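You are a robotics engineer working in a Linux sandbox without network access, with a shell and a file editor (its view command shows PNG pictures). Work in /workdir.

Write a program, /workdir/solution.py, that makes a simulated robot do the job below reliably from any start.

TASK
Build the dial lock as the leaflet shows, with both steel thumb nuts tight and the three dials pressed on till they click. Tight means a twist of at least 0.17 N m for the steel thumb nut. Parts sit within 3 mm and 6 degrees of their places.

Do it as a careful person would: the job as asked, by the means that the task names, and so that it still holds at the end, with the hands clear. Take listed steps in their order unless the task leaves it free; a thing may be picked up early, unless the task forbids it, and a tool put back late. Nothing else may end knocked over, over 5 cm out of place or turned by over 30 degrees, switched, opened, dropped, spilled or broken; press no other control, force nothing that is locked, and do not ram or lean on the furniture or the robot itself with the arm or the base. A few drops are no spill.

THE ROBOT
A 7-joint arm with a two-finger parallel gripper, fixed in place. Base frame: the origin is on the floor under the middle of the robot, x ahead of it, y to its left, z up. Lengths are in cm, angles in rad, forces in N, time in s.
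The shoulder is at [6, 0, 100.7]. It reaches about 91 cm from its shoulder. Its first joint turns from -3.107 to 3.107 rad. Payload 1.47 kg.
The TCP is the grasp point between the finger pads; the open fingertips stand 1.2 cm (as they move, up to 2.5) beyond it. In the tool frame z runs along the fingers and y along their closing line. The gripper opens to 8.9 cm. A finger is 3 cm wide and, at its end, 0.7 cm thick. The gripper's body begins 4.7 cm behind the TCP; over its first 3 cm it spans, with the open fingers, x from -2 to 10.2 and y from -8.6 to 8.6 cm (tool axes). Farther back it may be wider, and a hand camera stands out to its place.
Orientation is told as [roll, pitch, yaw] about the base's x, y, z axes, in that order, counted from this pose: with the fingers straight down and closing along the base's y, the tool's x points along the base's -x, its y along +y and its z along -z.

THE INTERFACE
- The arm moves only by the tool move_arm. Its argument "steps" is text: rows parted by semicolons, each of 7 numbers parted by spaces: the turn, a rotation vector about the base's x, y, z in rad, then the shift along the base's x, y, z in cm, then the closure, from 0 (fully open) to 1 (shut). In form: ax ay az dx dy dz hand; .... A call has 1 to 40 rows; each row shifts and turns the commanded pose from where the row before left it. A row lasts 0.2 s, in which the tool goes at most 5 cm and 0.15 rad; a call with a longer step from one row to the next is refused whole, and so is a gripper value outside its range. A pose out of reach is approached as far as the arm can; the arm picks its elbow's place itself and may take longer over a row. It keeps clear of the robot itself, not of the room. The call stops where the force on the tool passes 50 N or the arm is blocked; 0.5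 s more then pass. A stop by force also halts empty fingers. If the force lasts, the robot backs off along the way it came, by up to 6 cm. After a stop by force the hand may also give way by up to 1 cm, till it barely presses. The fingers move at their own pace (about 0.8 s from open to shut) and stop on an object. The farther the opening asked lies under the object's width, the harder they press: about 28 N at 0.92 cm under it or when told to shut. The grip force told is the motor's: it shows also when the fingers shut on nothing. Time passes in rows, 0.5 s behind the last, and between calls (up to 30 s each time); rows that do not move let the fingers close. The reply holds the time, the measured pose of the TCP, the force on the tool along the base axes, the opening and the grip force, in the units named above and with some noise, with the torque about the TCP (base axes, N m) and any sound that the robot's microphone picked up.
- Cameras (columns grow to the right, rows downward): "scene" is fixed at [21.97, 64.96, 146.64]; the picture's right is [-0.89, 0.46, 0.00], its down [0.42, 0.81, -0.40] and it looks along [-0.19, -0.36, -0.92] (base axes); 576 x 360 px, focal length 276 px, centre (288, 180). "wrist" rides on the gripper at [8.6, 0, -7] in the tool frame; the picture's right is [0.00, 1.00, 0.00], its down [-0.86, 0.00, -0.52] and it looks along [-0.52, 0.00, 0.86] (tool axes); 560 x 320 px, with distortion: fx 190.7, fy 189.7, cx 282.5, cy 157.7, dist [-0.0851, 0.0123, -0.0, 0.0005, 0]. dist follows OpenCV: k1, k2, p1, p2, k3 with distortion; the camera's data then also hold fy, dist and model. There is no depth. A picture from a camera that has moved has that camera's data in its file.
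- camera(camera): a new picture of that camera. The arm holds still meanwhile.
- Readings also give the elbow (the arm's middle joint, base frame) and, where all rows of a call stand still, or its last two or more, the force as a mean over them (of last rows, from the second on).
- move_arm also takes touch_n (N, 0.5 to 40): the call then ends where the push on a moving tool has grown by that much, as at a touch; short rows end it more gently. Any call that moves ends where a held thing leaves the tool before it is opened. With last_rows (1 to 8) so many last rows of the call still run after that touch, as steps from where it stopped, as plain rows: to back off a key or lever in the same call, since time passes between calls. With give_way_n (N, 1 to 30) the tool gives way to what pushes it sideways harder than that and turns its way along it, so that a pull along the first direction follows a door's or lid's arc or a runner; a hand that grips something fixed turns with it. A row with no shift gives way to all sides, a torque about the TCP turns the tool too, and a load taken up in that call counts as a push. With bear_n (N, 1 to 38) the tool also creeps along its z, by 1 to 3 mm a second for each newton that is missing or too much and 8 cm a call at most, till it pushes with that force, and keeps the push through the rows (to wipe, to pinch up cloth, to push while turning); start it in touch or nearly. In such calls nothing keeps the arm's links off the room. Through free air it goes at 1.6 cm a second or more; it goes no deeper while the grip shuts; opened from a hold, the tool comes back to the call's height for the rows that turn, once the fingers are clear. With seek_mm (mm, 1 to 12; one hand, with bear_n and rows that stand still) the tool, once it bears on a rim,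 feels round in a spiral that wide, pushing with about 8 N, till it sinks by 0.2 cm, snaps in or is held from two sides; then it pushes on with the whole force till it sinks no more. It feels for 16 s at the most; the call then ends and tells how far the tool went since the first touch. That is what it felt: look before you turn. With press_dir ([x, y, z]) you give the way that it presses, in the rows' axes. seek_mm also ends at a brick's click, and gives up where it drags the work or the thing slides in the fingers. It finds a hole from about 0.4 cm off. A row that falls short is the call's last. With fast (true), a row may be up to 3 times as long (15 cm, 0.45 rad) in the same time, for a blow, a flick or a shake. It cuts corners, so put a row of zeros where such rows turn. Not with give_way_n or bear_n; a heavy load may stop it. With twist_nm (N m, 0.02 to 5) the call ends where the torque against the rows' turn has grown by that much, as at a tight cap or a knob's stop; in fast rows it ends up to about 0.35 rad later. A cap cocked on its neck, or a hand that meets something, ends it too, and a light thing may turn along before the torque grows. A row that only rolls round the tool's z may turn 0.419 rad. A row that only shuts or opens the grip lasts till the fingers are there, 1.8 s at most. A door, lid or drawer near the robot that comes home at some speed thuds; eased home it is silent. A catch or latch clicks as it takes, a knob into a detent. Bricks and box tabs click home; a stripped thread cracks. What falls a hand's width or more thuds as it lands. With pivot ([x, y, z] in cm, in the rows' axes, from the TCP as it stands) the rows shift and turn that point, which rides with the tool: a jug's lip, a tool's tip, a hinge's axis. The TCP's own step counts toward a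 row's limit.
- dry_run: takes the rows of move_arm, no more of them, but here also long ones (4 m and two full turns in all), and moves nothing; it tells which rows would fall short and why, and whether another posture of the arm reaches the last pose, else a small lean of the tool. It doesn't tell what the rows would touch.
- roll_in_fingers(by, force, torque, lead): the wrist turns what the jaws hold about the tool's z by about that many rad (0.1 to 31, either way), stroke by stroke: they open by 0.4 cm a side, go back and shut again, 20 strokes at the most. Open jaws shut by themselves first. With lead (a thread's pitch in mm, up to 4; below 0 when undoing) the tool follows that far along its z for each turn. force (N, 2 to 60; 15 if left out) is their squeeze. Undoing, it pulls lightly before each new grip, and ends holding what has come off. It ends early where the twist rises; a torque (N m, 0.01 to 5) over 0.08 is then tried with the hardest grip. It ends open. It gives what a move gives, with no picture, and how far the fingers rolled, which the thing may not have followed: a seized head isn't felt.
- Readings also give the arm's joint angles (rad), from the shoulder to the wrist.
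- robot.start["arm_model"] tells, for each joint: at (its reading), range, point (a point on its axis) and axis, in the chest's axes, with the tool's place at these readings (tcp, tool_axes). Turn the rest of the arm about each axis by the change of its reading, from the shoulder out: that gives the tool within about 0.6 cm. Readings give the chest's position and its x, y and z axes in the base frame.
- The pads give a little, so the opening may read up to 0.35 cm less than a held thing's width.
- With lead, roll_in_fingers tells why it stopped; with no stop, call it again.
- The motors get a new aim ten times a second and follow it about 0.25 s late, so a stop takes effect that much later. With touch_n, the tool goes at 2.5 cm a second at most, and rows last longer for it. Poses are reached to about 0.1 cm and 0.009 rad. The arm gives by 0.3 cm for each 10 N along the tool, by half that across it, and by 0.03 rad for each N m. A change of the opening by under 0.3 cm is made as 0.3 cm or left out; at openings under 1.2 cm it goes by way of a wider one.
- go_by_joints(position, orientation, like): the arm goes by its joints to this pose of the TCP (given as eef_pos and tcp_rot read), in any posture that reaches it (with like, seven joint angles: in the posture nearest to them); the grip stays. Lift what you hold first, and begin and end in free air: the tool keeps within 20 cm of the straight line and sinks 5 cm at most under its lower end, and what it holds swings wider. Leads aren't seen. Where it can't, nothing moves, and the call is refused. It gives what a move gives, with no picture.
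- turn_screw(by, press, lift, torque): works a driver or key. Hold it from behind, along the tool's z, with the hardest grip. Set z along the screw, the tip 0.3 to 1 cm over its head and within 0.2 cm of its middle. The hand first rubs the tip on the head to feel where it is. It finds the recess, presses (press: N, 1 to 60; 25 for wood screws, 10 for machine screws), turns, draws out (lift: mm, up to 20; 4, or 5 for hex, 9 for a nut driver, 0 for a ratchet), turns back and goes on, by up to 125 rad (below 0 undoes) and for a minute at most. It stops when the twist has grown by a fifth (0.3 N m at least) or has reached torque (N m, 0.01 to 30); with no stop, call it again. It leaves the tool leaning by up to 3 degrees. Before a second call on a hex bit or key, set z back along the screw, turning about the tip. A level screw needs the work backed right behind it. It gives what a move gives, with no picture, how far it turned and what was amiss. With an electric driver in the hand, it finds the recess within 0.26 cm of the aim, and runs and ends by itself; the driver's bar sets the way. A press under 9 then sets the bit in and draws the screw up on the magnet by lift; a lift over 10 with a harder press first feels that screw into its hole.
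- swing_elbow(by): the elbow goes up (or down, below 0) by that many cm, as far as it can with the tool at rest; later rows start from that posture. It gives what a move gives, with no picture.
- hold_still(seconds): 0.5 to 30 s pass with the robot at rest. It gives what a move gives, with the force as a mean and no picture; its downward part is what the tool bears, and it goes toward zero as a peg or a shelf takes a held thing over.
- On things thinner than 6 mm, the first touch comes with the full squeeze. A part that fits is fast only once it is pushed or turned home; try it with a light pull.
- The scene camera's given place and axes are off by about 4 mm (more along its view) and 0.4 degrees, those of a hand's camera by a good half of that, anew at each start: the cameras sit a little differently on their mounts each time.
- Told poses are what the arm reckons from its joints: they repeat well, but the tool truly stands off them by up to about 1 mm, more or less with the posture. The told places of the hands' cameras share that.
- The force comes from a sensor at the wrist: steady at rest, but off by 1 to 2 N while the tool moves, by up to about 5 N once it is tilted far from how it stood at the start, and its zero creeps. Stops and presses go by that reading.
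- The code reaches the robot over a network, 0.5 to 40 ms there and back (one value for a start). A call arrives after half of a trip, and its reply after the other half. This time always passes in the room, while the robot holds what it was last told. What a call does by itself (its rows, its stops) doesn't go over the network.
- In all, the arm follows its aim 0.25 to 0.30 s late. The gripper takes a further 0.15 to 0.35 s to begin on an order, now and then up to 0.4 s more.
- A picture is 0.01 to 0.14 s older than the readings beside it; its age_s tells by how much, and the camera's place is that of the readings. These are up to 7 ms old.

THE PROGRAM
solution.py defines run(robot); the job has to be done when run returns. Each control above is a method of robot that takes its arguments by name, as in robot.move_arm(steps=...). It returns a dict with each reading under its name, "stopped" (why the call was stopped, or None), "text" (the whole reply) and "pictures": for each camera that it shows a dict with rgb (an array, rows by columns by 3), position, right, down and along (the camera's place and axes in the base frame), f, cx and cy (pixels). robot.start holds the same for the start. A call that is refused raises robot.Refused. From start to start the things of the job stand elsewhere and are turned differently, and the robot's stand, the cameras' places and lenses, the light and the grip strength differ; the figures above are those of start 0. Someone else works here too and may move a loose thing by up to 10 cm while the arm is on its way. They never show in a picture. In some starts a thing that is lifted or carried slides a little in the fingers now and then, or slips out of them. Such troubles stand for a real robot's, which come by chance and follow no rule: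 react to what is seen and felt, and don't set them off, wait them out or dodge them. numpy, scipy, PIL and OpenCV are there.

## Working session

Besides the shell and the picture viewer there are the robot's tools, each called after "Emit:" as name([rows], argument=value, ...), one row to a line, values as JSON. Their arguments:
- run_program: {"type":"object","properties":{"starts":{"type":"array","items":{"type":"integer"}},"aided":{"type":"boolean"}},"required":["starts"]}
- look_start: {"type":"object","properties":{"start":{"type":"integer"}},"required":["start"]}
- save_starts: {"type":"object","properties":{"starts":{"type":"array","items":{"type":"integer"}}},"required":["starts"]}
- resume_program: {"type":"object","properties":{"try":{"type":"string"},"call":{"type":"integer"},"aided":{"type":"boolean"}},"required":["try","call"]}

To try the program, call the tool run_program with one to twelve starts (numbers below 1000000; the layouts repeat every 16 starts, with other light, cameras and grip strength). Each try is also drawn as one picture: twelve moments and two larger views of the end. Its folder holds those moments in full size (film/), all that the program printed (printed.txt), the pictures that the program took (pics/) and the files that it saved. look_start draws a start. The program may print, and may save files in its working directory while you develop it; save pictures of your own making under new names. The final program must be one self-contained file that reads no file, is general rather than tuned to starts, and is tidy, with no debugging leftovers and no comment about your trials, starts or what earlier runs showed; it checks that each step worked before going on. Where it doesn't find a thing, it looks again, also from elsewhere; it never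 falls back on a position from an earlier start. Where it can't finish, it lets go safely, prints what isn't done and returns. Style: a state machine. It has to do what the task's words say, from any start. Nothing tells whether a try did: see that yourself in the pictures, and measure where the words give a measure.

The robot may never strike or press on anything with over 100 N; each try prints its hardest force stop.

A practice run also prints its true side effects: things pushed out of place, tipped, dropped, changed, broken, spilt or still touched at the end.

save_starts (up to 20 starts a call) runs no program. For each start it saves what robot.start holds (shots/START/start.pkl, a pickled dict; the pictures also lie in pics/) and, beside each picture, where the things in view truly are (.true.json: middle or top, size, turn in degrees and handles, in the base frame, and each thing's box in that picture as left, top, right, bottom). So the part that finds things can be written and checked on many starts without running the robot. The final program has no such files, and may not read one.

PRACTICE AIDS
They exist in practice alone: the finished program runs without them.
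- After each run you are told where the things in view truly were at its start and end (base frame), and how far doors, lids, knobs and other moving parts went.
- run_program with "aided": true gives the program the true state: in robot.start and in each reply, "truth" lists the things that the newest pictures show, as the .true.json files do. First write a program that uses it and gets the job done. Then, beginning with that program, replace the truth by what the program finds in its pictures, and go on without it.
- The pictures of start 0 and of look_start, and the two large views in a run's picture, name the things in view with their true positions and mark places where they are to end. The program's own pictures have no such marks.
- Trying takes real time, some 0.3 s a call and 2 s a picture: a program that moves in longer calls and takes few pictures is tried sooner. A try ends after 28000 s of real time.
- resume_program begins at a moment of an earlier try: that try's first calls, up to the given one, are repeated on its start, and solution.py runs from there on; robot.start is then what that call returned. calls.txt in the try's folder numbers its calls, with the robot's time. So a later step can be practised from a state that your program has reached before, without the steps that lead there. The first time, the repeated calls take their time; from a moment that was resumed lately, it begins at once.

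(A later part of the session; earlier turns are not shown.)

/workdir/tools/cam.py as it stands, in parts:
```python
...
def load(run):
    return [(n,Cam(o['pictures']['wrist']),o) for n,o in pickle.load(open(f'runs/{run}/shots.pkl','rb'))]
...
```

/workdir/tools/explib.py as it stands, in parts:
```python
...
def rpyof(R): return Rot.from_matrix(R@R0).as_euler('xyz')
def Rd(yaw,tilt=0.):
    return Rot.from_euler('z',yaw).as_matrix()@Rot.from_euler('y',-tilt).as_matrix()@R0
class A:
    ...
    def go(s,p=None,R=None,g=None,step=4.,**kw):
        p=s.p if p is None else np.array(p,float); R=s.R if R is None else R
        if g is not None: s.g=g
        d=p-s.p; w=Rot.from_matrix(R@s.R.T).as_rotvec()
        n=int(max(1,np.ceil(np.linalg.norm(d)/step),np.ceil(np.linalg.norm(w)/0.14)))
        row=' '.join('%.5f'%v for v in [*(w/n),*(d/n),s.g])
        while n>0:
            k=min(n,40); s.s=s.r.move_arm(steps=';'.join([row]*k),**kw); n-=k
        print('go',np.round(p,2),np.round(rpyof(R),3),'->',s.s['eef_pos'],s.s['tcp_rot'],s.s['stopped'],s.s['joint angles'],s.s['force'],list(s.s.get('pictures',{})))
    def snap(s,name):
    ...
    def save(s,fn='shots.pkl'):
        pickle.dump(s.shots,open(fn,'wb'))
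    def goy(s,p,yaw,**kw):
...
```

View /workdir/view/a.png

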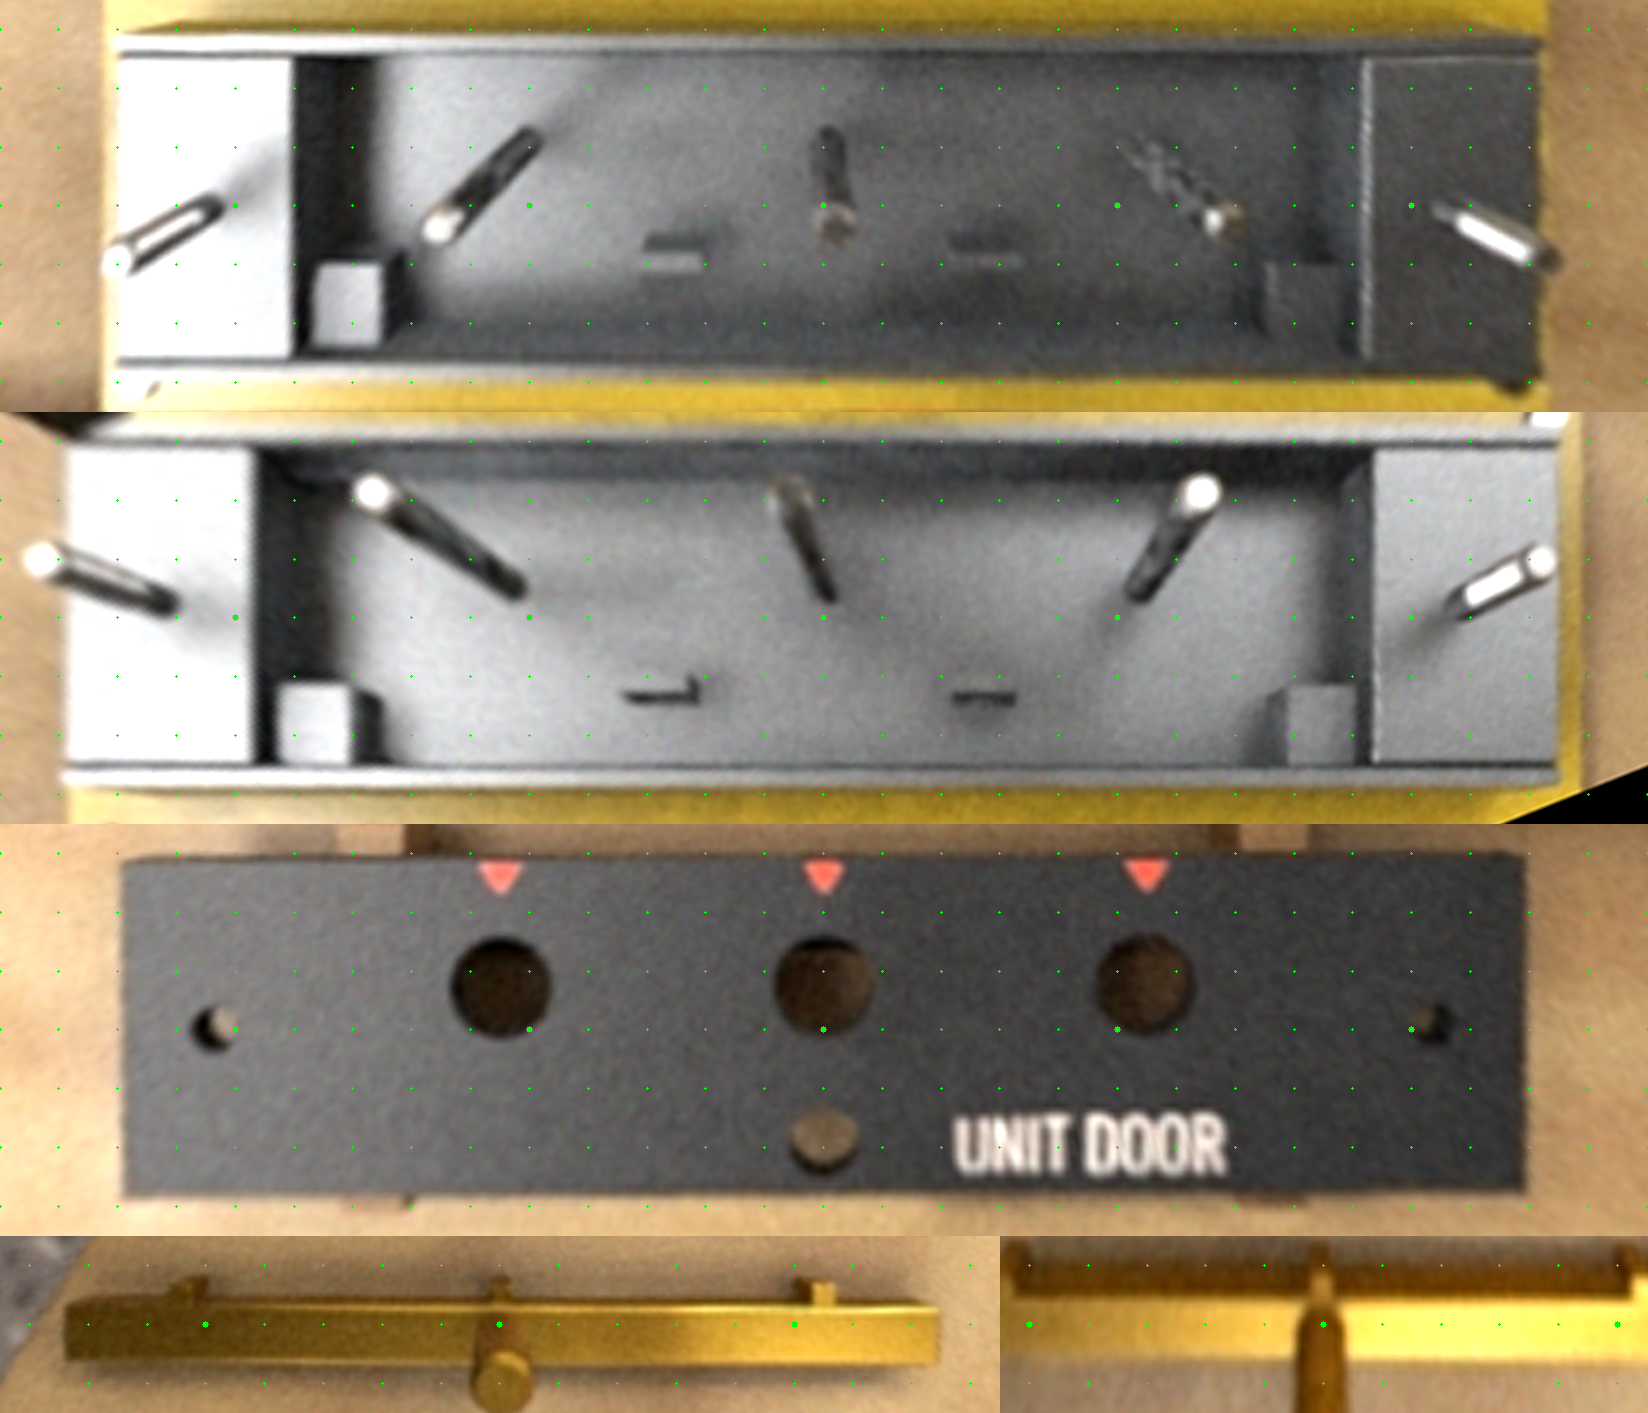

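```bash
cd /workdir; cat > tools/exp2.py <<'E'
def run(robot):
    a=A(robot); T={}
    def snap(n):
        o=a.snap(n)
        for t in o['truth']: T[(t['name'],tuple(t['centre']))]=t
    def pose(az,r=50,z=104):
        return np.array([6+r*np.cos(az),r*np.sin(az),z]),Rd(az+np.pi,-0.54)
    a.go(a.p*[1,1,0]+[0,0,108])
    p,R=pose(np.radians(30))
    o=robot.go_by_joints(position=list(p),orientation=list(rpyof(R)),like=[0.52,-0.2,0,2.0,0,0.8,0]); a.s=o; print(o['text'])
    for az in [30,65,0,-30]:
        a.go(*pose(np.radians(az))); snap('survey')
    lf=[t for t in T.values() if t['name']=='leaflet']
    print(lf)
    lf=min(lf,key=lambda t:np.hypot(*t['centre'][:2]))
    yaw=np.radians(lf['yaw']+90); u=np.array([np.cos(yaw),np.sin(yaw),0]); v=np.array([-u[1],u[0],0]); Z=np.array([0,0,1.])
    foot=np.array(lf['centre'])*[1,1,0]-9.65*u+74*Z; up=np.cos(0.45)*Z+np.sin(0.45)*u; nrm=-np.cos(0.45)*u+np.sin(0.45)*Z
    R=Rd(yaw+np.pi,-1.1)
    cam=foot+19*up+5*v+22*(-np.cos(0.9)*u+np.sin(0.9)*Z)
    a.go(*pose(yaw,42,108))
    a.go(cam-R@np.array([8.6,0,-7]),R); snap('leaf')
    a.go(*pose(yaw,42,100))
    parts=[t for t in T.values() if t['name'].split()[-1] in('wheel','dial','bar') or t['name'] in('steel thumb nut','black lock cover')]
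    parts.sort(key=lambda t:np.arctan2(t['centre'][1],t['centre'][0]-6))
    rng=np.random.default_rng(int(abs(a.s['time']*1000)))
    for t in parts:
        c=np.array(t['centre']); y=yaw+np.pi+rng.uniform(-1,1)
        d=np.array([np.cos(y),np.sin(y),0])
        a.goy(c*[1,1,0]+5.5*d+[0,0,86 if 'cover' in t['name'] else 83]+np.r_[rng.normal(0,.4,2),0],y); snap(t['name'])
    a.shots[0][1]['all']=list(T.values())
    a.save()
E
cat tools/explib.py tools/exp2.py > solution.py
```

```text
(no output)
```

Emit:
run_program(starts=[0,12], aided=true)

```text
start 0: the program ran to its end; ended at 49 s after 34 calls; force stops 0; side effects: none; picture: runs/006_start0/film.png
truly, at the start (base frame, cm): red code wheel middle [21.4, 58.2, 75.3], turned 46.0 degrees; white code wheel middle [35.3, 66.2, 75.3], turned 151.0 degrees; blue code wheel middle [26.0, 69.4, 75.3], turned -88.0 degrees; locking bar middle [47.9, 33.2, 75.6], turned 141.0 degrees; black lock cover middle [29.6, 39.4, 75.7], turned -34.0 degrees; number dial middle [49.2, 20.7, 74.8], turned 32.0 degrees; number dial middle [68.8, 37.2, 74.8], turned 52.0 degrees; number dial middle [60.8, 23.2, 74.8], turned 39.0 degrees; steel thumb nut middle [48.8, 55.7, 74.7], turned 70.0 degrees; steel thumb nut middle [60.6, 43.4, 74.7], turned 157.0 degrees; blue latch cover middle [4.2, 72.1, 74.2], turned -42.0 degrees
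truly, at the end (base frame, cm): red code wheel middle [21.4, 58.2, 75.3], turned 46.0 degrees; white code wheel middle [35.3, 66.2, 75.3], turned 151.0 degrees; blue code wheel middle [26.0, 69.4, 75.3], turned -88.0 degrees; locking bar middle [47.9, 33.2, 75.6], turned 141.0 degrees; black lock cover middle [29.6, 39.4, 75.7], turned -34.0 degrees; number dial middle [49.2, 20.7, 74.8], turned 32.0 degrees; number dial middle [68.8, 37.2, 74.8], turned 52.0 degrees; number dial middle [60.8, 23.2, 74.8], turned 39.0 degrees; steel thumb nut middle [48.8, 55.7, 74.7], turned 70.0 degrees; steel thumb nut middle [60.6, 43.4, 74.7], turned 157.0 degrees; cover rest middle [29.6, 39.4, 74.7], turned -34.0 degrees; blue latch cover middle [4.2, 72.1, 74.2], turned -42.0 degrees; leaflet middle [53.9, 69.1, 87.3], turned -45.0 degrees; rusty slide bolt middle [0.4, 78.8, 75.8], turned 43.0 degrees
o [ 49.3 -25.  104. ] [0.    0.54  2.618] -> [49.31, -25.07, 103.95] [-0.005, 0.539, 2.614] None [-0.108, -0.304, -0.396, 2.332, -0.215, 0.56, 0.155] [0.1, 0.4, 0.3] []
[{'name': 'leaflet', 'centre': [53.9, 69.1, 87.3], 'size': [42.0, 19.3, 26.5], 'yaw': -45.0, 'tilt': 0, 'foot_top_z': [74.0, 100.5]}]
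go [ 35.7  29.7 108. ] [ 0.     0.54  -2.356] -> [35.69, 29.8, 107.99] [0.003, 0.543, -2.354] None [0.672, -0.604, 0.099, 2.468, 0.094, 0.733, -0.072] [0.0, -0.3, 0.0] []
go [41.37 63.64 97.5 ] [ 0.     1.1   -2.356] -> [41.44, 63.47, 97.54] [0.012, 1.1, -2.349] None [0.428, 0.618, 0.803, 1.716, -2.046, 0.553, 1.845] [0.5, 0.1, 0.0] []
go [ 35.7  29.7 100. ] [ 0.     0.54  -2.356] -> [35.64, 29.79, 99.94] [-0.007, 0.541, -2.356] None [0.754, -0.536, 0.035, 2.658, 0.049, 0.478, -0.037] [0.4, 0.0, 0.2] []
go [57.55 18.67 83.  ] [ 0.     0.    -2.239] -> [57.61, 18.72, 82.91] [0.0, -0.002, -2.239] None [0.585, 0.442, -0.26, 1.888, 0.148, 0.833, -0.654] [0.1, 0.3, -0.3] []
go [43.73 18.69 83.  ] [ 0.     0.    -2.709] -> [43.69, 18.63, 83.07] [0.002, 0.007, -2.71] None [0.766, 0.059, -0.305, 2.412, 0.026, 0.667, 0.009] [0.0, 0.3, -0.1] []
go [63.65 35.42 83.  ] [ 0.     0.    -2.843] -> [63.65, 35.41, 82.95] [0.003, -0.005, -2.848] None [0.702, 0.899, -0.257, 1.126, 0.216, 1.15, 0.157] [-0.4, -0.3, 0.1] []
go [48.58 27.73 83.  ] [ 0.     0.    -1.427] -> [48.61, 27.75, 82.97] [0.004, -0.004, -1.424] None [0.585, 0.309, -0.005, 2.068, -0.003, 0.763, -1.136] [0.2, 0.0, -0.1] []
go [58.78 38.13 83.  ] [ 0.     0.    -1.964] -> [58.79, 38.1, 83.02] [-0.008, 0.003, -1.964] None [0.695, 0.764, -0.103, 1.335, 0.094, 1.047, -0.607] [-0.1, 0.0, -0.2] []
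go [43.42 56.36 83.  ] [0.    0.    3.034] -> [43.39, 56.42, 83.03] [0.002, 0.0, 3.033] None [1.148, 0.894, -0.274, 1.136, 0.234, 1.143, 0.983] [0.2, -0.1, -0.3] []
go [24.65 40.16 86.  ] [0.    0.    2.986] -> [24.57, 40.13, 85.99] [-0.002, 0.0, 2.99] None [1.492, 0.065, -0.356, 2.304, 0.031, 0.775, 1.265] [0.5, 0.6, -0.2] []
go [36.53 60.76 83.  ] [ 0.     0.    -1.401] -> [36.42, 60.77, 83.05] [0.004, -0.005, -1.403] None [1.126, 0.888, -0.03, 1.115, 0.019, 1.138, -0.639] [0.1, 0.2, -0.1] []
go [20.77 70.6  83.  ] [0.   0.   2.94] -> [20.73, 70.52, 82.98] [-0.003, 0.004, 2.941] None [1.438, 1.229, -0.271, 0.522, 0.255, 1.405, 1.504] [-0.1, 0.0, -0.3] []
go [22.21 52.91 83.  ] [ 0.     0.    -1.391] -> [22.32, 52.9, 83.04] [0.005, 0.002, -1.393] None [1.34, 0.438, -0.075, 1.873, 0.038, 0.829, -0.503] [0.1, 0.2, -0.1] []

start 12: the program ran to its end; ended at 49 s after 34 calls; force stops 0; side effects: none; picture: runs/006_start12/film.png
truly, at the start (base frame, cm): red code wheel middle [22.9, 53.9, 75.3], turned -122.0 degrees; white code wheel middle [51.0, 38.9, 75.3], turned -39.0 degrees; blue code wheel middle [38.4, 44.0, 75.3], turned 46.0 degrees; locking bar middle [48.0, 5.7, 75.6], turned 146.0 degrees; black lock cover middle [30.1, 34.4, 75.7], turned -45.0 degrees; number dial middle [72.7, 9.3, 74.8], turned -26.0 degrees; number dial middle [70.0, 28.2, 74.8], turned 75.0 degrees; number dial middle [41.6, 23.0, 74.8], turned 51.0 degrees; steel thumb nut middle [58.1, 15.8, 74.7], turned 77.0 degrees; steel thumb nut middle [58.7, -3.2, 74.7], turned 106.0 degrees
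truly, at the end (base frame, cm): red code wheel middle [22.9, 53.9, 75.3], turned -122.0 degrees; white code wheel middle [51.0, 38.9, 75.3], turned -39.0 degrees; blue code wheel middle [38.4, 44.0, 75.3], turned 46.0 degrees; locking bar middle [48.0, 5.7, 75.6], turned 146.0 degrees; black lock cover middle [30.1, 34.4, 75.7], turned -45.0 degrees; number dial middle [72.7, 9.3, 74.8], turned -26.0 degrees; number dial middle [70.0, 28.2, 74.8], turned 75.0 degrees; number dial middle [41.6, 23.0, 74.8], turned 51.0 degrees; steel thumb nut middle [58.1, 15.8, 74.7], turned 77.0 degrees; steel thumb nut middle [58.7, -3.2, 74.7], turned 106.0 degrees; cover rest middle [30.1, 34.4, 74.7], turned -45.0 degrees; blue latch cover middle [7.8, 54.4, 74.2], turned -42.0 degrees; rusty slide bolt middle [3.9, 61.1, 75.8], turned 43.0 degrees
-25.  104. ] [0.    0.54  2.618] -> [49.18, -25.04, 104.03] [0.003, 0.538, 2.623] None [-0.131, -0.305, -0.374, 2.332, -0.213, 0.565, 0.148] [1.1, 1.0, 0.0] []
[{'name': 'leaflet', 'centre': [72.6, 46.6, 87.3], 'size': [42.0, 19.3, 26.5], 'yaw': -41.0, 'tilt': 0, 'foot_top_z': [74.0, 100.5]}]
go [ 33.55  31.7  108.  ] [ 0.     0.54  -2.286] -> [33.7, 31.53, 108.02] [0.002, 0.543, -2.288] None [0.7, -0.609, 0.127, 2.468, 0.129, 0.737, -0.101] [-0.1, 1.0, 0.5] []
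go [60.48 40.28 97.5 ] [ 0.     1.1   -2.286] -> [60.4, 40.38, 97.43] [0.0, 1.094, -2.29] None [1.197, 0.396, -0.604, 1.88, 2.162, 0.358, -2.091] [0.4, 1.4, 0.1] []
go [ 33.55  31.7  100.  ] [ 0.     0.54  -2.286] -> [33.57, 31.7, 100.14] [-0.009, 0.543, -2.29] None [0.714, -0.543, 0.143, 2.655, 0.171, 0.487, -0.127] [-0.5, 0.7, 0.0] []
go [54.52 -5.44 83.  ] [ 0.     0.    -2.686] -> [54.67, -5.48, 82.81] [-0.003, -0.002, -2.684] None [0.278, 0.284, -0.401, 2.14, 0.164, 0.749, -0.688] [-0.2, 0.0, -0.7] []
go [49.22  0.51 83.  ] [ 0.     0.    -1.347] -> [49.24, 0.53, 83.07] [0.007, -0.004, -1.349] None [0.23, 0.093, -0.218, 2.37, 0.028, 0.675, -1.801] [-0.2, 0.3, -0.2] []
go [67.32  7.5  83.  ] [ 0.     0.    -2.767] -> [67.26, 7.49, 82.96] [-0.002, 0.002, -2.765] None [0.396, 0.668, -0.353, 1.545, 0.265, 0.974, -0.414] [-0.2, -0.2, -0.1] []
go [52.26 16.44 83.  ] [0.    0.    3.029] -> [52.22, 16.38, 82.99] [-0.002, 0.002, 3.028] None [0.768, 0.284, -0.44, 2.14, 0.178, 0.749, 0.326] [-0.1, 0.4, -0.2] []
go [67.64 23.52 83.  ] [ 0.     0.    -2.055] -> [67.68, 23.43, 83.02] [0.0, -0.006, -2.051] None [0.482, 0.81, -0.176, 1.267, 0.141, 1.082, -0.799] [-0.5, 0.4, 0.2] []
go [42.54 17.47 83.  ] [ 0.     0.    -1.518] -> [42.44, 17.55, 83.02] [0.007, 0.007, -1.515] None [0.572, 0.009, -0.126, 2.473, 0.009, 0.649, -1.185] [-0.2, 0.7, -0.2] []
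go [45.13 38.12 83.  ] [ 0.     0.    -2.956] -> [45.13, 38.1, 83.02] [-0.005, -0.001, -2.965] None [0.908, 0.421, -0.148, 1.904, 0.089, 0.822, 0.534] [0.1, 0.4, -0.5] []
go [32.44 44.77 83.  ] [0.    0.    3.026] -> [32.6, 44.75, 82.96] [0.0, 0.0, 3.027] None [1.148, 0.347, -0.12, 2.016, 0.058, 0.782, 1.11] [0.4, -0.2, -0.2] []
go [27.26 29.25 86.  ] [ 0.     0.    -2.092] -> [27.17, 29.33, 86.01] [0.002, 0.0, -2.091] None [1.031, -0.194, -0.086, 2.585, -0.026, 0.75, -0.084] [-0.4, 0.0, 0.3] []
go [23.92 49.01 83.  ] [ 0.     0.    -1.327] -> [23.88, 49.07, 82.95] [-0.002, 0.001, -1.323] None [1.19, 0.349, 0.033, 2.009, -0.012, 0.784, -0.59] [-0.3, 0.3, -0.1] []
```

```bash
cd /workdir; ls runs
```

```text
002_start1
003_start14
004_start14
005_start14
006_start0
006_start12
```

```bash
cd /workdir; sed -i "s/        print('go',np.round(p,2)/        log('go',np.round(p,2)/" tools/explib.py; cat >> tools/explib.py <<'E'
def log(*a):
    with open('log.txt','a') as f: print(*a,file=f)
E
sed -i "s/print(/log(/g" tools/exp2.py; cat tools/explib.py tools/exp2.py > solution.py
cat > /tmp/a.py <<'E'
import sys; sys.path.insert(0,'tools')
from cam import *
S=load('006_start0')
ims=[s[1].rgb for s in S[:6]]
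m=np.vstack([np.hstack(ims[:3]),np.hstack(ims[3:])])
cv2.imwrite('view/a.png',m[:,:,::-1])
E
python3 /tmp/a.py
```

```text
(no output)
```

View /workdir/view/a.png

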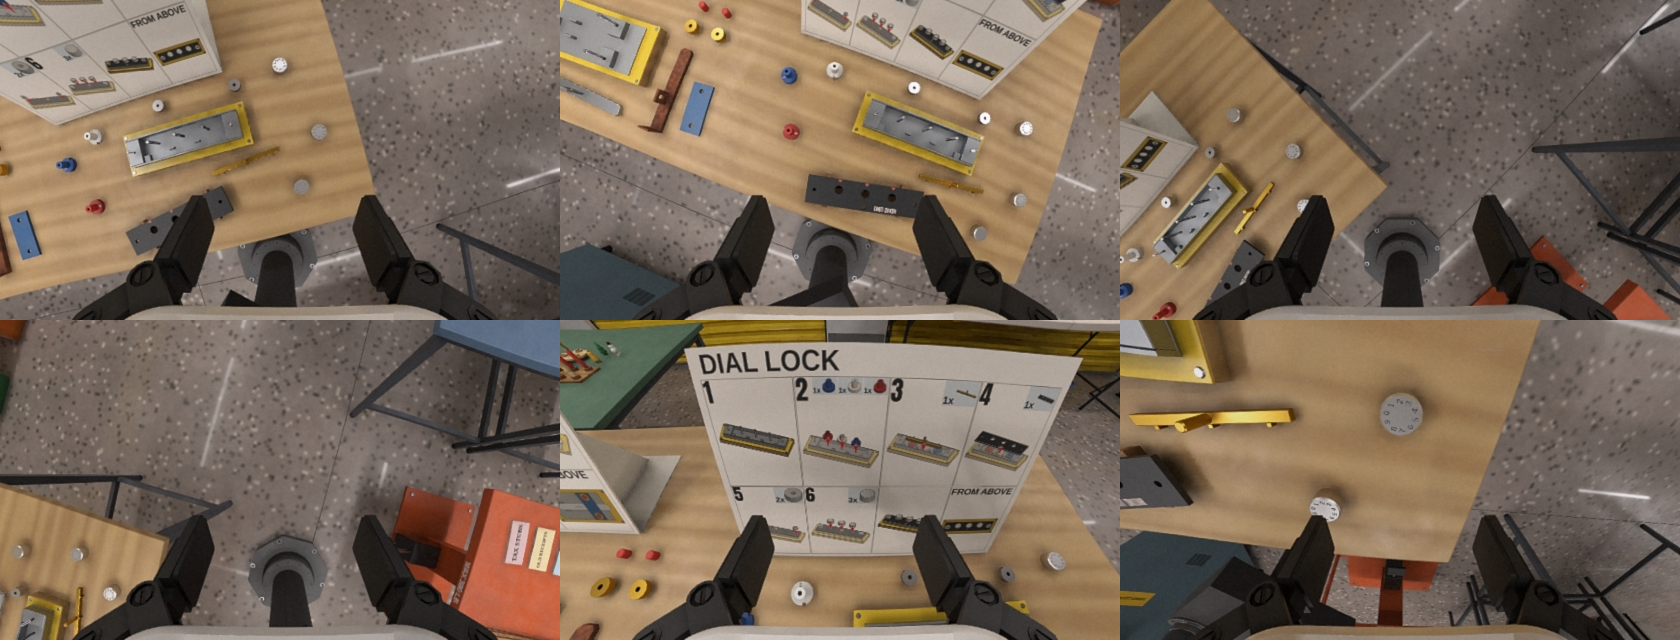

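Emit:
run_program(starts=[1,2,3,4,5,6,7,8,9,10,11,13], aided=true)

```text
start 1: the program ran to its end; ended at 42 s after 34 calls; force stops 0; side effects: none; picture: runs/007_start1/film.png
truly, at the start (base frame, cm): red code wheel middle [51.6, 51.7, 75.3], turned 16.0 degrees; white code wheel middle [28.9, 65.9, 75.3], turned -87.0 degrees; blue code wheel middle [40.6, 59.5, 75.3], turned 53.0 degrees; locking bar middle [44.9, 17.4, 75.6], turned -143.0 degrees; black lock cover middle [26.0, 36.6, 75.7], turned -23.0 degrees; number dial middle [62.2, 24.8, 74.8], turned -85.0 degrees; number dial middle [58.1, 17.3, 74.8], turned -27.0 degrees; number dial middle [43.4, 28.4, 74.8], turned 138.0 degrees; steel thumb nut middle [49.3, 11.3, 74.7], turned -65.0 degrees; steel thumb nut middle [37.1, 23.8, 74.7], turned 84.0 degrees; cover rest middle [26.0, 36.6, 74.7], turned -23.0 degrees; blue latch cover middle [7.8, 61.5, 74.2], turned -42.0 degrees
truly, at the end (base frame, cm): red code wheel middle [51.6, 51.7, 75.3], turned 16.0 degrees; white code wheel middle [28.9, 65.9, 75.3], turned -87.0 degrees; blue code wheel middle [40.6, 59.5, 75.3], turned 53.0 degrees; locking bar middle [44.9, 17.4, 75.6], turned -143.0 degrees; black lock cover middle [26.0, 36.6, 75.7], turned -23.0 degrees; number dial middle [62.2, 24.8, 74.8], turned -85.0 degrees; number dial middle [58.1, 17.3, 74.8], turned -27.0 degrees; number dial middle [43.4, 28.4, 74.8], turned 138.0 degrees; steel thumb nut middle [49.3, 11.3, 74.7], turned -65.0 degrees; steel thumb nut middle [37.1, 23.8, 74.7], turned 84.0 degrees; brass thumb nut middle [19.1, 74.3, 74.7], turned -45.0 degrees; red stud cap middle [22.6, 78.5, 74.8], turned -45.0 degrees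; blue latch cover middle [7.8, 61.5, 74.2], turned -42.0 degrees; brass thumb nut middle [14.1, 79.2, 74.7], turned -45.0 degrees; red stud cap middle [18.4, 82.7, 74.8], turned -45.0 degrees; rusty slide bolt middle [3.9, 68.2, 75.8], turned 43.0 degrees

start 2: the program ran to its end; ended at 45 s after 34 calls; force stops 0; side effects: none; picture: runs/007_start2/film.png
truly, at the start (base frame, cm): red code wheel middle [37.5, 66.1, 75.3], turned -95.0 degrees; white code wheel middle [23.8, 48.3, 75.3], turned 154.0 degrees; blue code wheel middle [39.2, 51.0, 75.3], turned -151.0 degrees; locking bar middle [60.6, 9.9, 75.6], turned -136.0 degrees; black lock cover middle [22.2, 30.5, 75.7], turned -40.0 degrees; number dial middle [45.9, 14.0, 74.8], turned -53.0 degrees; number dial middle [37.9, 12.4, 74.8], turned -123.0 degrees; number dial middle [60.5, 20.2, 74.8], turned 172.0 degrees; steel thumb nut middle [35.7, 33.7, 74.7], turned 120.0 degrees; steel thumb nut middle [48.9, 37.8, 74.7], turned -129.0 degrees; blue latch cover middle [0.7, 61.5, 74.2], turned -42.0 degrees; rusty slide bolt middle [-3.2, 68.2, 75.8], turned 43.0 degrees; cover rest middle [22.2, 30.5, 74.7], turned -40.0 degrees
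truly, at the end (base frame, cm): red code wheel middle [37.5, 66.1, 75.3], turned -95.0 degrees; white code wheel middle [23.8, 48.3, 75.3], turned 154.0 degrees; blue code wheel middle [39.2, 51.0, 75.3], turned -151.0 degrees; locking bar middle [60.6, 9.9, 75.6], turned -136.0 degrees; black lock cover middle [22.2, 30.5, 75.7], turned -40.0 degrees; number dial middle [45.9, 14.0, 74.8], turned -53.0 degrees; number dial middle [37.9, 12.4, 74.8], turned -123.0 degrees; number dial middle [60.5, 20.2, 74.8], turned 172.0 degrees; steel thumb nut middle [35.7, 33.7, 74.7], turned 120.0 degrees; steel thumb nut middle [48.9, 37.8, 74.7], turned -129.0 degrees; cover rest middle [22.2, 30.5, 74.7], turned -40.0 degrees; blue latch cover middle [0.7, 61.5, 74.2], turned -42.0 degrees; brass thumb nut middle [12.0, 74.3, 74.7], turned -45.0 degrees; rusty slide bolt middle [-3.2, 68.2, 75.8], turned 43.0 degrees; red stud cap middle [15.5, 78.5, 74.8], turned -45.0 degrees; brass thumb nut middle [7.0, 79.2, 74.7], turned -45.0 degrees

start 3: the program ran to its end; ended at 45 s after 34 calls; force stops 0; side effects: none; picture: runs/007_start3/film.png
truly, at the start (base frame, cm): red code wheel middle [48.5, 12.7, 75.3], turned -124.0 degrees; white code wheel middle [57.7, -2.3, 75.3], turned 62.0 degrees; blue code wheel middle [43.6, -12.9, 75.3], turned 112.0 degrees; locking bar middle [39.3, -32.6, 75.6], turned -71.0 degrees; black lock cover middle [30.9, -1.7, 75.7], turned -92.0 degrees; number dial middle [33.0, -19.5, 74.8], turned -26.0 degrees; number dial middle [49.2, -26.2, 74.8], turned -71.0 degrees; number dial middle [32.3, -39.9, 74.8], turned -66.0 degrees; steel thumb nut middle [57.2, -17.7, 74.7], turned 47.0 degrees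; steel thumb nut middle [32.5, -28.5, 74.7], turned -19.0 degrees; cover rest middle [30.9, -1.7, 74.7], turned -92.0 degrees; blue latch cover middle [39.0, 38.0, 74.2], turned -87.0 degrees; rusty slide bolt middle [41.0, 45.5, 75.8], turned -2.0 degrees; brass thumb nut middle [56.0, 39.0, 74.7], turned -90.0 degrees
truly, at the end (base frame, cm): red code wheel middle [43.3, 12.5, 75.3], turned -124.0 degrees; white code wheel middle [57.7, -2.3, 75.3], turned 62.0 degrees; blue code wheel middle [43.6, -12.9, 75.3], turned 112.0 degrees; locking bar middle [39.3, -32.6, 75.6], turned -71.0 degrees; black lock cover middle [30.9, -1.7, 75.7], turned -92.0 degrees; number dial middle [33.0, -19.5, 74.8], turned -26.0 degrees; number dial middle [49.2, -26.2, 74.8], turned -71.0 degrees; number dial middle [32.3, -39.9, 74.8], turned -66.0 degrees; steel thumb nut middle [57.2, -17.7, 74.7], turned 47.0 degrees; steel thumb nut middle [32.5, -28.5, 74.7], turned -19.0 degrees; cover rest middle [30.9, -1.7, 74.7], turned -92.0 degrees; blue latch cover middle [39.0, 38.0, 74.2], turned -87.0 degrees; rusty slide bolt middle [41.0, 45.5, 75.8], turned -2.0 degrees

start 4: the program crashed; ended at 13 s after 10 calls; force stops 0; side effects: none; picture: runs/007_start4/film.png
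truly, at the start (base frame, cm): red code wheel middle [52.4, 50.8, 75.3], turned -30.0 degrees; white code wheel middle [46.7, 55.2, 75.3], turned -6.0 degrees; blue code wheel middle [46.5, 28.5, 75.3], turned -46.0 degrees; locking bar middle [50.2, 15.5, 75.6], turned 131.0 degrees; black lock cover middle [30.1, 45.2, 75.7], turned -44.0 degrees; number dial middle [43.2, 34.6, 74.8], turned -128.0 degrees; number dial middle [65.1, 23.4, 74.8], turned -18.0 degrees; number dial middle [80.7, 38.7, 74.8], turned -15.0 degrees; steel thumb nut middle [62.7, 29.9, 74.7], turned 45.0 degrees; steel thumb nut middle [68.0, 31.5, 74.7], turned -7.0 degrees
truly, at the end (base frame, cm): red code wheel middle [52.4, 50.8, 75.3], turned -30.0 degrees; white code wheel middle [46.7, 55.2, 75.3], turned -6.0 degrees; blue code wheel middle [46.5, 28.5, 75.3], turned -46.0 degrees; locking bar middle [50.2, 15.5, 75.6], turned 131.0 degrees; black lock cover middle [30.1, 45.2, 75.7], turned -44.0 degrees; number dial middle [43.2, 34.6, 74.8], turned -128.0 degrees; number dial middle [65.1, 23.4, 74.8], turned -18.0 degrees; number dial middle [80.7, 38.7, 74.8], turned -15.0 degrees; steel thumb nut middle [62.7, 29.9, 74.7], turned 45.0 degrees; steel thumb nut middle [68.0, 31.5, 74.7], turned -7.0 degrees
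Traceback (most recent call last):
  File "solution.py", line 55, in run
    lf=min(lf,key=lambda t:np.hypot(*t['centre'][:2]))
ValueError: min() iterable argument is empty

start 5: the program ran to its end; ended at 42 s after 34 calls; force stops 0; side effects: none; picture: runs/007_start5/film.png
truly, at the start (base frame, cm): red code wheel middle [36.6, 34.4, 75.3], turned -156.0 degrees; white code wheel middle [34.0, 60.6, 75.3], turned 126.0 degrees; blue code wheel middle [26.2, 69.4, 75.3], turned -18.0 degrees; locking bar middle [46.1, 49.1, 75.6], turned 137.0 degrees; black lock cover middle [19.3, 43.7, 75.7], turned -35.0 degrees; number dial middle [46.7, 18.3, 74.8], turned -180.0 degrees; number dial middle [36.7, 22.3, 74.8], turned 119.0 degrees; number dial middle [43.4, 30.5, 74.8], turned -40.0 degrees; steel thumb nut middle [65.9, 37.1, 74.7], turned 137.0 degrees; steel thumb nut middle [64.7, 27.6, 74.7], turned 172.0 degrees; cover rest middle [19.3, 43.7, 74.7], turned -35.0 degrees
truly, at the end (base frame, cm): white code wheel middle [34.0, 60.6, 75.3], turned 126.0 degrees; blue code wheel middle [26.2, 69.4, 75.3], turned -18.0 degrees; locking bar middle [46.1, 49.1, 75.6], turned 137.0 degrees; black lock cover middle [19.3, 43.7, 75.7], turned -35.0 degrees; number dial middle [46.7, 18.3, 74.8], turned -180.0 degrees; number dial middle [36.7, 22.3, 74.8], turned 119.0 degrees; number dial middle [43.4, 30.5, 74.8], turned -40.0 degrees; steel thumb nut middle [65.9, 37.1, 74.7], turned 137.0 degrees; steel thumb nut middle [64.7, 27.6, 74.7], turned 172.0 degrees; brass thumb nut middle [12.0, 81.3, 74.7], turned -45.0 degrees; cover rest middle [19.3, 43.7, 74.7], turned -35.0 degrees; blue latch cover middle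 [0.7, 68.6, 74.2], turned -42.0 degrees; brass thumb nut middle [7.0, 86.3, 74.7], turned -45.0 degrees; red stud cap middle [11.3, 89.8, 74.8], turned -45.0 degrees; rusty slide bolt middle [-3.2, 75.3, 75.8], turned 43.0 degrees; leaflet middle [58.1, 67.4, 87.3], turned -50.0 degrees

start 6: the program crashed; ended at 13 s after 10 calls; force stops 0; side effects: none; picture: runs/007_start6/film.png
truly, at the start (base frame, cm): red code wheel middle [28.2, 65.2, 75.3], turned -14.0 degrees; white code wheel middle [34.3, 60.0, 75.3], turned 140.0 degrees; blue code wheel middle [40.9, 61.7, 75.3], turned -14.0 degrees; locking bar middle [69.4, 31.2, 75.6], turned 19.0 degrees; black lock cover middle [23.2, 45.2, 75.7], turned -61.0 degrees; number dial middle [55.1, 25.1, 74.8], turned 125.0 degrees; number dial middle [58.0, 14.7, 74.8], turned 96.0 degrees; number dial middle [60.9, 40.1, 74.8], turned 36.0 degrees; steel thumb nut middle [52.0, 48.1, 74.7], turned -94.0 degrees; steel thumb nut middle [46.4, 36.9, 74.7], turned 78.0 degrees; cover rest middle [23.2, 45.2, 74.7], turned -61.0 degrees; blue latch cover middle [4.2, 72.1, 74.2], turned -42.0 degrees; rusty slide bolt middle [0.3, 78.8, 75.8], turned 43.0 degrees
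truly, at the end (base frame, cm): red code wheel middle [28.2, 65.2, 75.3], turned -14.0 degrees; white code wheel middle [34.3, 60.0, 75.3], turned 140.0 degrees; blue code wheel middle [40.9, 61.7, 75.3], turned -14.0 degrees; locking bar middle [69.4, 31.2, 75.6], turned 19.0 degrees; black lock cover middle [23.2, 45.2, 75.7], turned -61.0 degrees; number dial middle [55.1, 25.1, 74.8], turned 125.0 degrees; number dial middle [58.0, 14.7, 74.8], turned 96.0 degrees; number dial middle [60.9, 40.1, 74.8], turned 36.0 degrees; steel thumb nut middle [52.0, 48.1, 74.7], turned -94.0 degrees; steel thumb nut middle [46.4, 36.9, 74.7], turned 78.0 degrees
Traceback (most recent call last):
  File "solution.py", line 55, in run
    lf=min(lf,key=lambda t:np.hypot(*t['centre'][:2]))
ValueError: min() iterable argument is empty

start 7: the program crashed; ended at 13 s after 10 calls; force stops 0; side effects: none; picture: runs/007_start7/film.png
truly, at the start (base frame, cm): red code wheel middle [34.1, 48.7, 75.3], turned 122.0 degrees; white code wheel middle [21.9, 66.1, 75.3], turned 37.0 degrees; blue code wheel middle [14.5, 65.2, 75.3], turned -134.0 degrees; locking bar middle [40.1, 35.8, 75.6], turned -30.0 degrees; black lock cover middle [20.8, 47.3, 75.7], turned -47.0 degrees; number dial middle [46.6, 57.2, 74.8], turned -36.0 degrees; number dial middle [56.2, 21.1, 74.8], turned -19.0 degrees; number dial middle [75.8, 43.7, 74.8], turned 151.0 degrees; steel thumb nut middle [45.2, 25.1, 74.7], turned 57.0 degrees; steel thumb nut middle [56.7, 32.7, 74.7], turned 44.0 degrees; cover rest middle [20.8, 47.3, 74.7], turned -47.0 degrees
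truly, at the end (base frame, cm): red code wheel middle [34.1, 48.7, 75.3], turned 122.0 degrees; white code wheel middle [21.9, 66.1, 75.3], turned 37.0 degrees; blue code wheel middle [14.5, 65.2, 75.3], turned -134.0 degrees; locking bar middle [40.1, 35.8, 75.6], turned -30.0 degrees; black lock cover middle [20.8, 47.3, 75.7], turned -47.0 degrees; number dial middle [46.6, 57.2, 74.8], turned -36.0 degrees; number dial middle [56.2, 21.1, 74.8], turned -19.0 degrees; steel thumb nut middle [45.2, 25.1, 74.7], turned 57.0 degrees; steel thumb nut middle [56.7, 32.7, 74.7], turned 44.0 degrees
Traceback (most recent call last):
  File "solution.py", line 55, in run
    lf=min(lf,key=lambda t:np.hypot(*t['centre'][:2]))
ValueError: min() iterable argument is empty

start 8: the program ran to its end; ended at 45 s after 34 calls; force stops 0; side effects: none; picture: runs/007_start8/film.png
truly, at the start (base frame, cm): red code wheel middle [26.8, 65.8, 75.3], turned -157.0 degrees; white code wheel middle [41.3, 31.4, 75.3], turned -32.0 degrees; blue code wheel middle [15.2, 64.4, 75.3], turned 49.0 degrees; locking bar middle [55.8, 13.8, 75.6], turned 56.0 degrees; black lock cover middle [23.0, 38.6, 75.7], turned -43.0 degrees; number dial middle [39.0, 56.0, 74.8], turned 111.0 degrees; number dial middle [52.6, 24.7, 74.8], turned 27.0 degrees; number dial middle [61.0, 32.0, 74.8], turned 90.0 degrees; steel thumb nut middle [58.5, 42.5, 74.7], turned 109.0 degrees; steel thumb nut middle [64.2, 36.5, 74.7], turned 20.0 degrees; cover rest middle [23.0, 38.6, 74.7], turned -43.0 degrees
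truly, at the end (base frame, cm): red code wheel middle [26.8, 65.8, 75.3], turned -157.0 degrees; white code wheel middle [41.3, 31.4, 75.3], turned -32.0 degrees; blue code wheel middle [15.2, 64.4, 75.3], turned 49.0 degrees; locking bar middle [55.8, 13.8, 75.6], turned 56.0 degrees; black lock cover middle [23.0, 38.6, 75.7], turned -43.0 degrees; number dial middle [39.0, 56.0, 74.8], turned 111.0 degrees; number dial middle [52.6, 24.7, 74.8], turned 27.0 degrees; number dial middle [61.0, 32.0, 74.8], turned 90.0 degrees; steel thumb nut middle [58.5, 42.5, 74.7], turned 109.0 degrees; steel thumb nut middle [64.2, 36.5, 74.7], turned 20.0 degrees; blue latch cover middle [0.7, 68.6, 74.2], turned -42.0 degrees; cover rest middle [23.0, 38.6, 74.7], turned -43.0 degrees; rusty slide bolt middle [-3.2, 75.3, 75.8], turned 43.0 degrees

start 9: the program ran to its end; ended at 42 s after 34 calls; force stops 0; side effects: none; picture: runs/007_start9/film.png
truly, at the start (base frame, cm): red code wheel middle [36.7, 38.9, 75.3], turned 99.0 degrees; white code wheel middle [57.3, 45.0, 75.3], turned -165.0 degrees; blue code wheel middle [25.3, 59.2, 75.3], turned 53.0 degrees; locking bar middle [27.7, 46.5, 75.6], turned 113.0 degrees; black lock cover middle [17.5, 39.9, 75.7], turned -46.0 degrees; number dial middle [30.9, 28.3, 74.8], turned -178.0 degrees; number dial middle [45.4, 22.8, 74.8], turned 69.0 degrees; number dial middle [51.1, 14.0, 74.8], turned -16.0 degrees; steel thumb nut middle [68.5, 40.7, 74.7], turned -72.0 degrees; steel thumb nut middle [57.0, 17.5, 74.7], turned -111.0 degrees; cover rest middle [17.5, 39.9, 74.7], turned -46.0 degrees; blue latch cover middle [0.7, 68.6, 74.2], turned -42.0 degrees
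truly, at the end (base frame, cm): red code wheel middle [36.7, 38.9, 75.3], turned 99.0 degrees; white code wheel middle [57.3, 45.0, 75.3], turned -165.0 degrees; blue code wheel middle [25.3, 59.2, 75.3], turned 53.0 degrees; locking bar middle [27.7, 46.5, 75.6], turned 113.0 degrees; black lock cover middle [17.5, 39.9, 75.7], turned -46.0 degrees; number dial middle [30.9, 28.3, 74.8], turned -178.0 degrees; number dial middle [45.4, 22.8, 74.8], turned 69.0 degrees; number dial middle [51.1, 14.0, 74.8], turned -16.0 degrees; steel thumb nut middle [68.5, 40.7, 74.7], turned -72.0 degrees; steel thumb nut middle [57.0, 17.5, 74.7], turned -111.0 degrees; cover rest middle [17.5, 39.9, 74.7], turned -46.0 degrees; blue latch cover middle [0.7, 68.6, 74.2], turned -42.0 degrees

start 10: the program ran to its end; ended at 42 s after 34 calls; force stops 0; side effects: none; picture: runs/007_start10/film.png
truly, at the start (base frame, cm): red code wheel middle [40.2, 50.9, 75.3], turned -45.0 degrees; white code wheel middle [23.7, 34.6, 75.3], turned 117.0 degrees; blue code wheel middle [58.8, 42.4, 75.3], turned 59.0 degrees; locking bar middle [64.7, 29.0, 75.6], turned 49.0 degrees; black lock cover middle [34.1, 37.3, 75.7], turned -48.0 degrees; number dial middle [62.8, 14.5, 74.8], turned 2.0 degrees; number dial middle [37.9, 17.7, 74.8], turned 31.0 degrees; number dial middle [61.6, 36.4, 74.8], turned -176.0 degrees; steel thumb nut middle [52.7, 8.3, 74.7], turned -31.0 degrees; steel thumb nut middle [71.8, 14.2, 74.7], turned 110.0 degrees; cover rest middle [34.1, 37.3, 74.7], turned -48.0 degrees; leaflet middle [63.7, 57.8, 87.3], turned -47.0 degrees
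truly, at the end (base frame, cm): red code wheel middle [40.2, 50.9, 75.3], turned -45.0 degrees; white code wheel middle [23.7, 34.6, 75.3], turned 117.0 degrees; blue code wheel middle [58.8, 42.4, 75.3], turned 59.0 degrees; locking bar middle [64.7, 29.0, 75.6], turned 49.0 degrees; black lock cover middle [34.1, 37.3, 75.7], turned -48.0 degrees; number dial middle [62.8, 14.5, 74.8], turned 2.0 degrees; number dial middle [37.9, 17.7, 74.8], turned 31.0 degrees; number dial middle [61.6, 36.4, 74.8], turned -176.0 degrees; cover rest middle [34.1, 37.3, 74.7], turned -48.0 degrees; blue latch cover middle [7.8, 61.5, 74.2], turned -42.0 degrees; rusty slide bolt middle [3.9, 68.2, 75.8], turned 43.0 degrees

start 11: the program ran to its end; ended at 44 s after 34 calls; force stops 0; side effects: none; picture: runs/007_start11/film.png
truly, at the start (base frame, cm): red code wheel middle [24.1, 61.5, 75.3], turned -27.0 degrees; white code wheel middle [54.7, 45.1, 75.3], turned 106.0 degrees; blue code wheel middle [41.7, 27.4, 75.3], turned -60.0 degrees; locking bar middle [57.5, 7.1, 75.6], turned 95.0 degrees; black lock cover middle [29.2, 39.9, 75.7], turned -54.0 degrees; number dial middle [71.8, 16.1, 74.8], turned -160.0 degrees; number dial middle [39.3, 17.7, 74.8], turned -13.0 degrees; number dial middle [58.6, 34.9, 74.8], turned -34.0 degrees; steel thumb nut middle [52.6, 21.2, 74.7], turned 97.0 degrees; steel thumb nut middle [69.9, 23.0, 74.7], turned 114.0 degrees; cover rest middle [29.2, 39.9, 74.7], turned -54.0 degrees
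truly, at the end (base frame, cm): red code wheel middle [24.1, 61.5, 75.3], turned -27.0 degrees; blue code wheel middle [41.7, 27.4, 75.3], turned -60.0 degrees; locking bar middle [57.5, 7.1, 75.6], turned 95.0 degrees; black lock cover middle [29.2, 39.9, 75.7], turned -54.0 degrees; number dial middle [39.3, 17.7, 74.8], turned -13.0 degrees; number dial middle [58.6, 34.9, 74.8], turned -34.0 degrees; cover rest middle [29.2, 39.9, 74.7], turned -54.0 degrees; brass thumb nut middle [19.1, 74.3, 74.7], turned -45.0 degrees; blue latch cover middle [7.8, 61.5, 74.2], turned -42.0 degrees; red stud cap middle [22.6, 78.5, 74.8], turned -45.0 degrees

start 13: the program ran to its end; ended at 42 s after 34 calls; force stops 0; side effects: none; picture: runs/007_start13/film.png
truly, at the start (base frame, cm): white code wheel middle [23.7, 54.6, 75.3], turned -147.0 degrees; blue code wheel middle [31.4, 43.6, 75.3], turned 155.0 degrees; locking bar middle [41.6, 22.9, 75.6], turned -78.0 degrees; black lock cover middle [15.4, 46.1, 75.7], turned -47.0 degrees; number dial middle [60.5, 22.1, 74.8], turned 11.0 degrees; number dial middle [52.1, 14.5, 74.8], turned 133.0 degrees; number dial middle [37.6, 34.1, 74.8], turned 85.0 degrees; steel thumb nut middle [53.5, 25.2, 74.7], turned -141.0 degrees; steel thumb nut middle [51.7, 32.3, 74.7], turned 34.0 degrees
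truly, at the end (base frame, cm): red code wheel middle [11.2, 63.5, 75.3], turned 165.0 degrees; white code wheel middle [23.7, 54.6, 75.3], turned -147.0 degrees; blue code wheel middle [31.4, 43.6, 75.3], turned 155.0 degrees; locking bar middle [41.6, 22.9, 75.6], turned -78.0 degrees; black lock cover middle [15.4, 46.1, 75.7], turned -47.0 degrees; number dial middle [60.5, 22.1, 74.8], turned 11.0 degrees; number dial middle [52.1, 14.5, 74.8], turned 133.0 degrees; number dial middle [37.6, 34.1, 74.8], turned 85.0 degrees; steel thumb nut middle [53.5, 25.2, 74.7], turned -141.0 degrees; steel thumb nut middle [51.7, 32.3, 74.7], turned 34.0 degrees; blue latch cover middle [-2.9, 72.1, 74.2], turned -42.0 degrees; cover rest middle [15.4, 46.1, 74.7], turned -47.0 degrees; rusty slide bolt middle [-6.7, 78.8, 75.8], turned 43.0 degrees; brass thumb nut middle [8.5, 84.9, 74.7], turned -45.0 degrees; brass thumb nut middle [3.5, 89.8, 74.7], turned -45.0 degrees
```

Emit:
run_program(starts=[14,15], aided=true)

```text
start 14: the program ran to its end; ended at 47 s after 34 calls; force stops 0; side effects: none; picture: runs/008_start14/film.png
truly, at the start (base frame, cm): red code wheel middle [43.2, -1.2, 75.3], turned 64.0 degrees; white code wheel middle [57.1, 21.1, 75.3], turned 74.0 degrees; blue code wheel middle [57.3, -0.2, 75.3], turned 11.0 degrees; locking bar middle [32.2, -22.7, 75.6], turned 32.0 degrees; black lock cover middle [40.9, 20.3, 75.7], turned -90.0 degrees; number dial middle [44.8, -21.6, 74.8], turned -49.0 degrees; number dial middle [32.9, 6.4, 74.8], turned -46.0 degrees; number dial middle [52.3, -21.5, 74.8], turned -150.0 degrees; steel thumb nut middle [41.4, -7.4, 74.7], turned 38.0 degrees; steel thumb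 nut middle [57.4, -7.8, 74.7], turned 170.0 degrees; leaflet middle [77.0, -4.5, 87.3], turned -74.0 degrees
truly, at the end (base frame, cm): red code wheel middle [43.2, -1.2, 75.3], turned 64.0 degrees; white code wheel middle [57.1, 21.1, 75.3], turned 74.0 degrees; blue code wheel middle [57.3, -0.2, 75.3], turned 11.0 degrees; locking bar middle [32.2, -22.7, 75.6], turned 32.0 degrees; black lock cover middle [40.9, 20.3, 75.7], turned -90.0 degrees; number dial middle [44.8, -21.6, 74.8], turned -49.0 degrees; number dial middle [32.9, 6.4, 74.8], turned -46.0 degrees; number dial middle [52.3, -21.5, 74.8], turned -150.0 degrees; steel thumb nut middle [41.4, -7.4, 74.7], turned 38.0 degrees; steel thumb nut middle [57.4, -7.8, 74.7], turned 170.0 degrees; cover rest middle [40.9, 20.3, 74.7], turned -90.0 degrees; brass thumb nut middle [56.0, 49.0, 74.7], turned -90.0 degrees; rusty slide bolt middle [41.0, 55.5, 75.8], turned -2.0 degrees

start 15: the program ran to its end; ended at 42 s after 34 calls; force stops 0; side effects: none; picture: runs/008_start15/film.png
truly, at the start (base frame, cm): red code wheel middle [23.0, 53.7, 75.3], turned 95.0 degrees; white code wheel middle [15.1, 51.0, 75.3], turned 29.0 degrees; blue code wheel middle [32.8, 56.8, 75.3], turned 101.0 degrees; locking bar middle [48.4, 17.3, 75.6], turned -16.0 degrees; black lock cover middle [26.6, 32.0, 75.7], turned -46.0 degrees; number dial middle [70.7, 18.2, 74.8], turned -78.0 degrees; number dial middle [38.2, 35.8, 74.8], turned 45.0 degrees; number dial middle [51.4, 5.6, 74.8], turned -26.0 degrees; steel thumb nut middle [61.2, 40.2, 74.7], turned -5.0 degrees; steel thumb nut middle [62.0, 21.7, 74.7], turned 121.0 degrees
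truly, at the end (base frame, cm): red code wheel middle [23.0, 53.7, 75.3], turned 95.0 degrees; white code wheel middle [15.1, 51.0, 75.3], turned 29.0 degrees; blue code wheel middle [32.8, 56.8, 75.3], turned 101.0 degrees; locking bar middle [48.4, 17.3, 75.6], turned -16.0 degrees; black lock cover middle [26.6, 32.0, 75.7], turned -46.0 degrees; number dial middle [70.7, 18.2, 74.8], turned -78.0 degrees; number dial middle [38.2, 35.8, 74.8], turned 45.0 degrees; number dial middle [51.4, 5.6, 74.8], turned -26.0 degrees; steel thumb nut middle [61.2, 40.2, 74.7], turned -5.0 degrees; steel thumb nut middle [62.0, 21.7, 74.7], turned 121.0 degrees; blue latch cover middle [7.8, 61.5, 74.2], turned -42.0 degrees; rusty slide bolt middle [3.9, 68.2, 75.8], turned 43.0 degrees; cover rest middle [26.6, 32.0, 74.7], turned -46.0 degrees; shiny slide bolt middle [-16.7, 77.4, 75.8], turned -49.0 degrees
```

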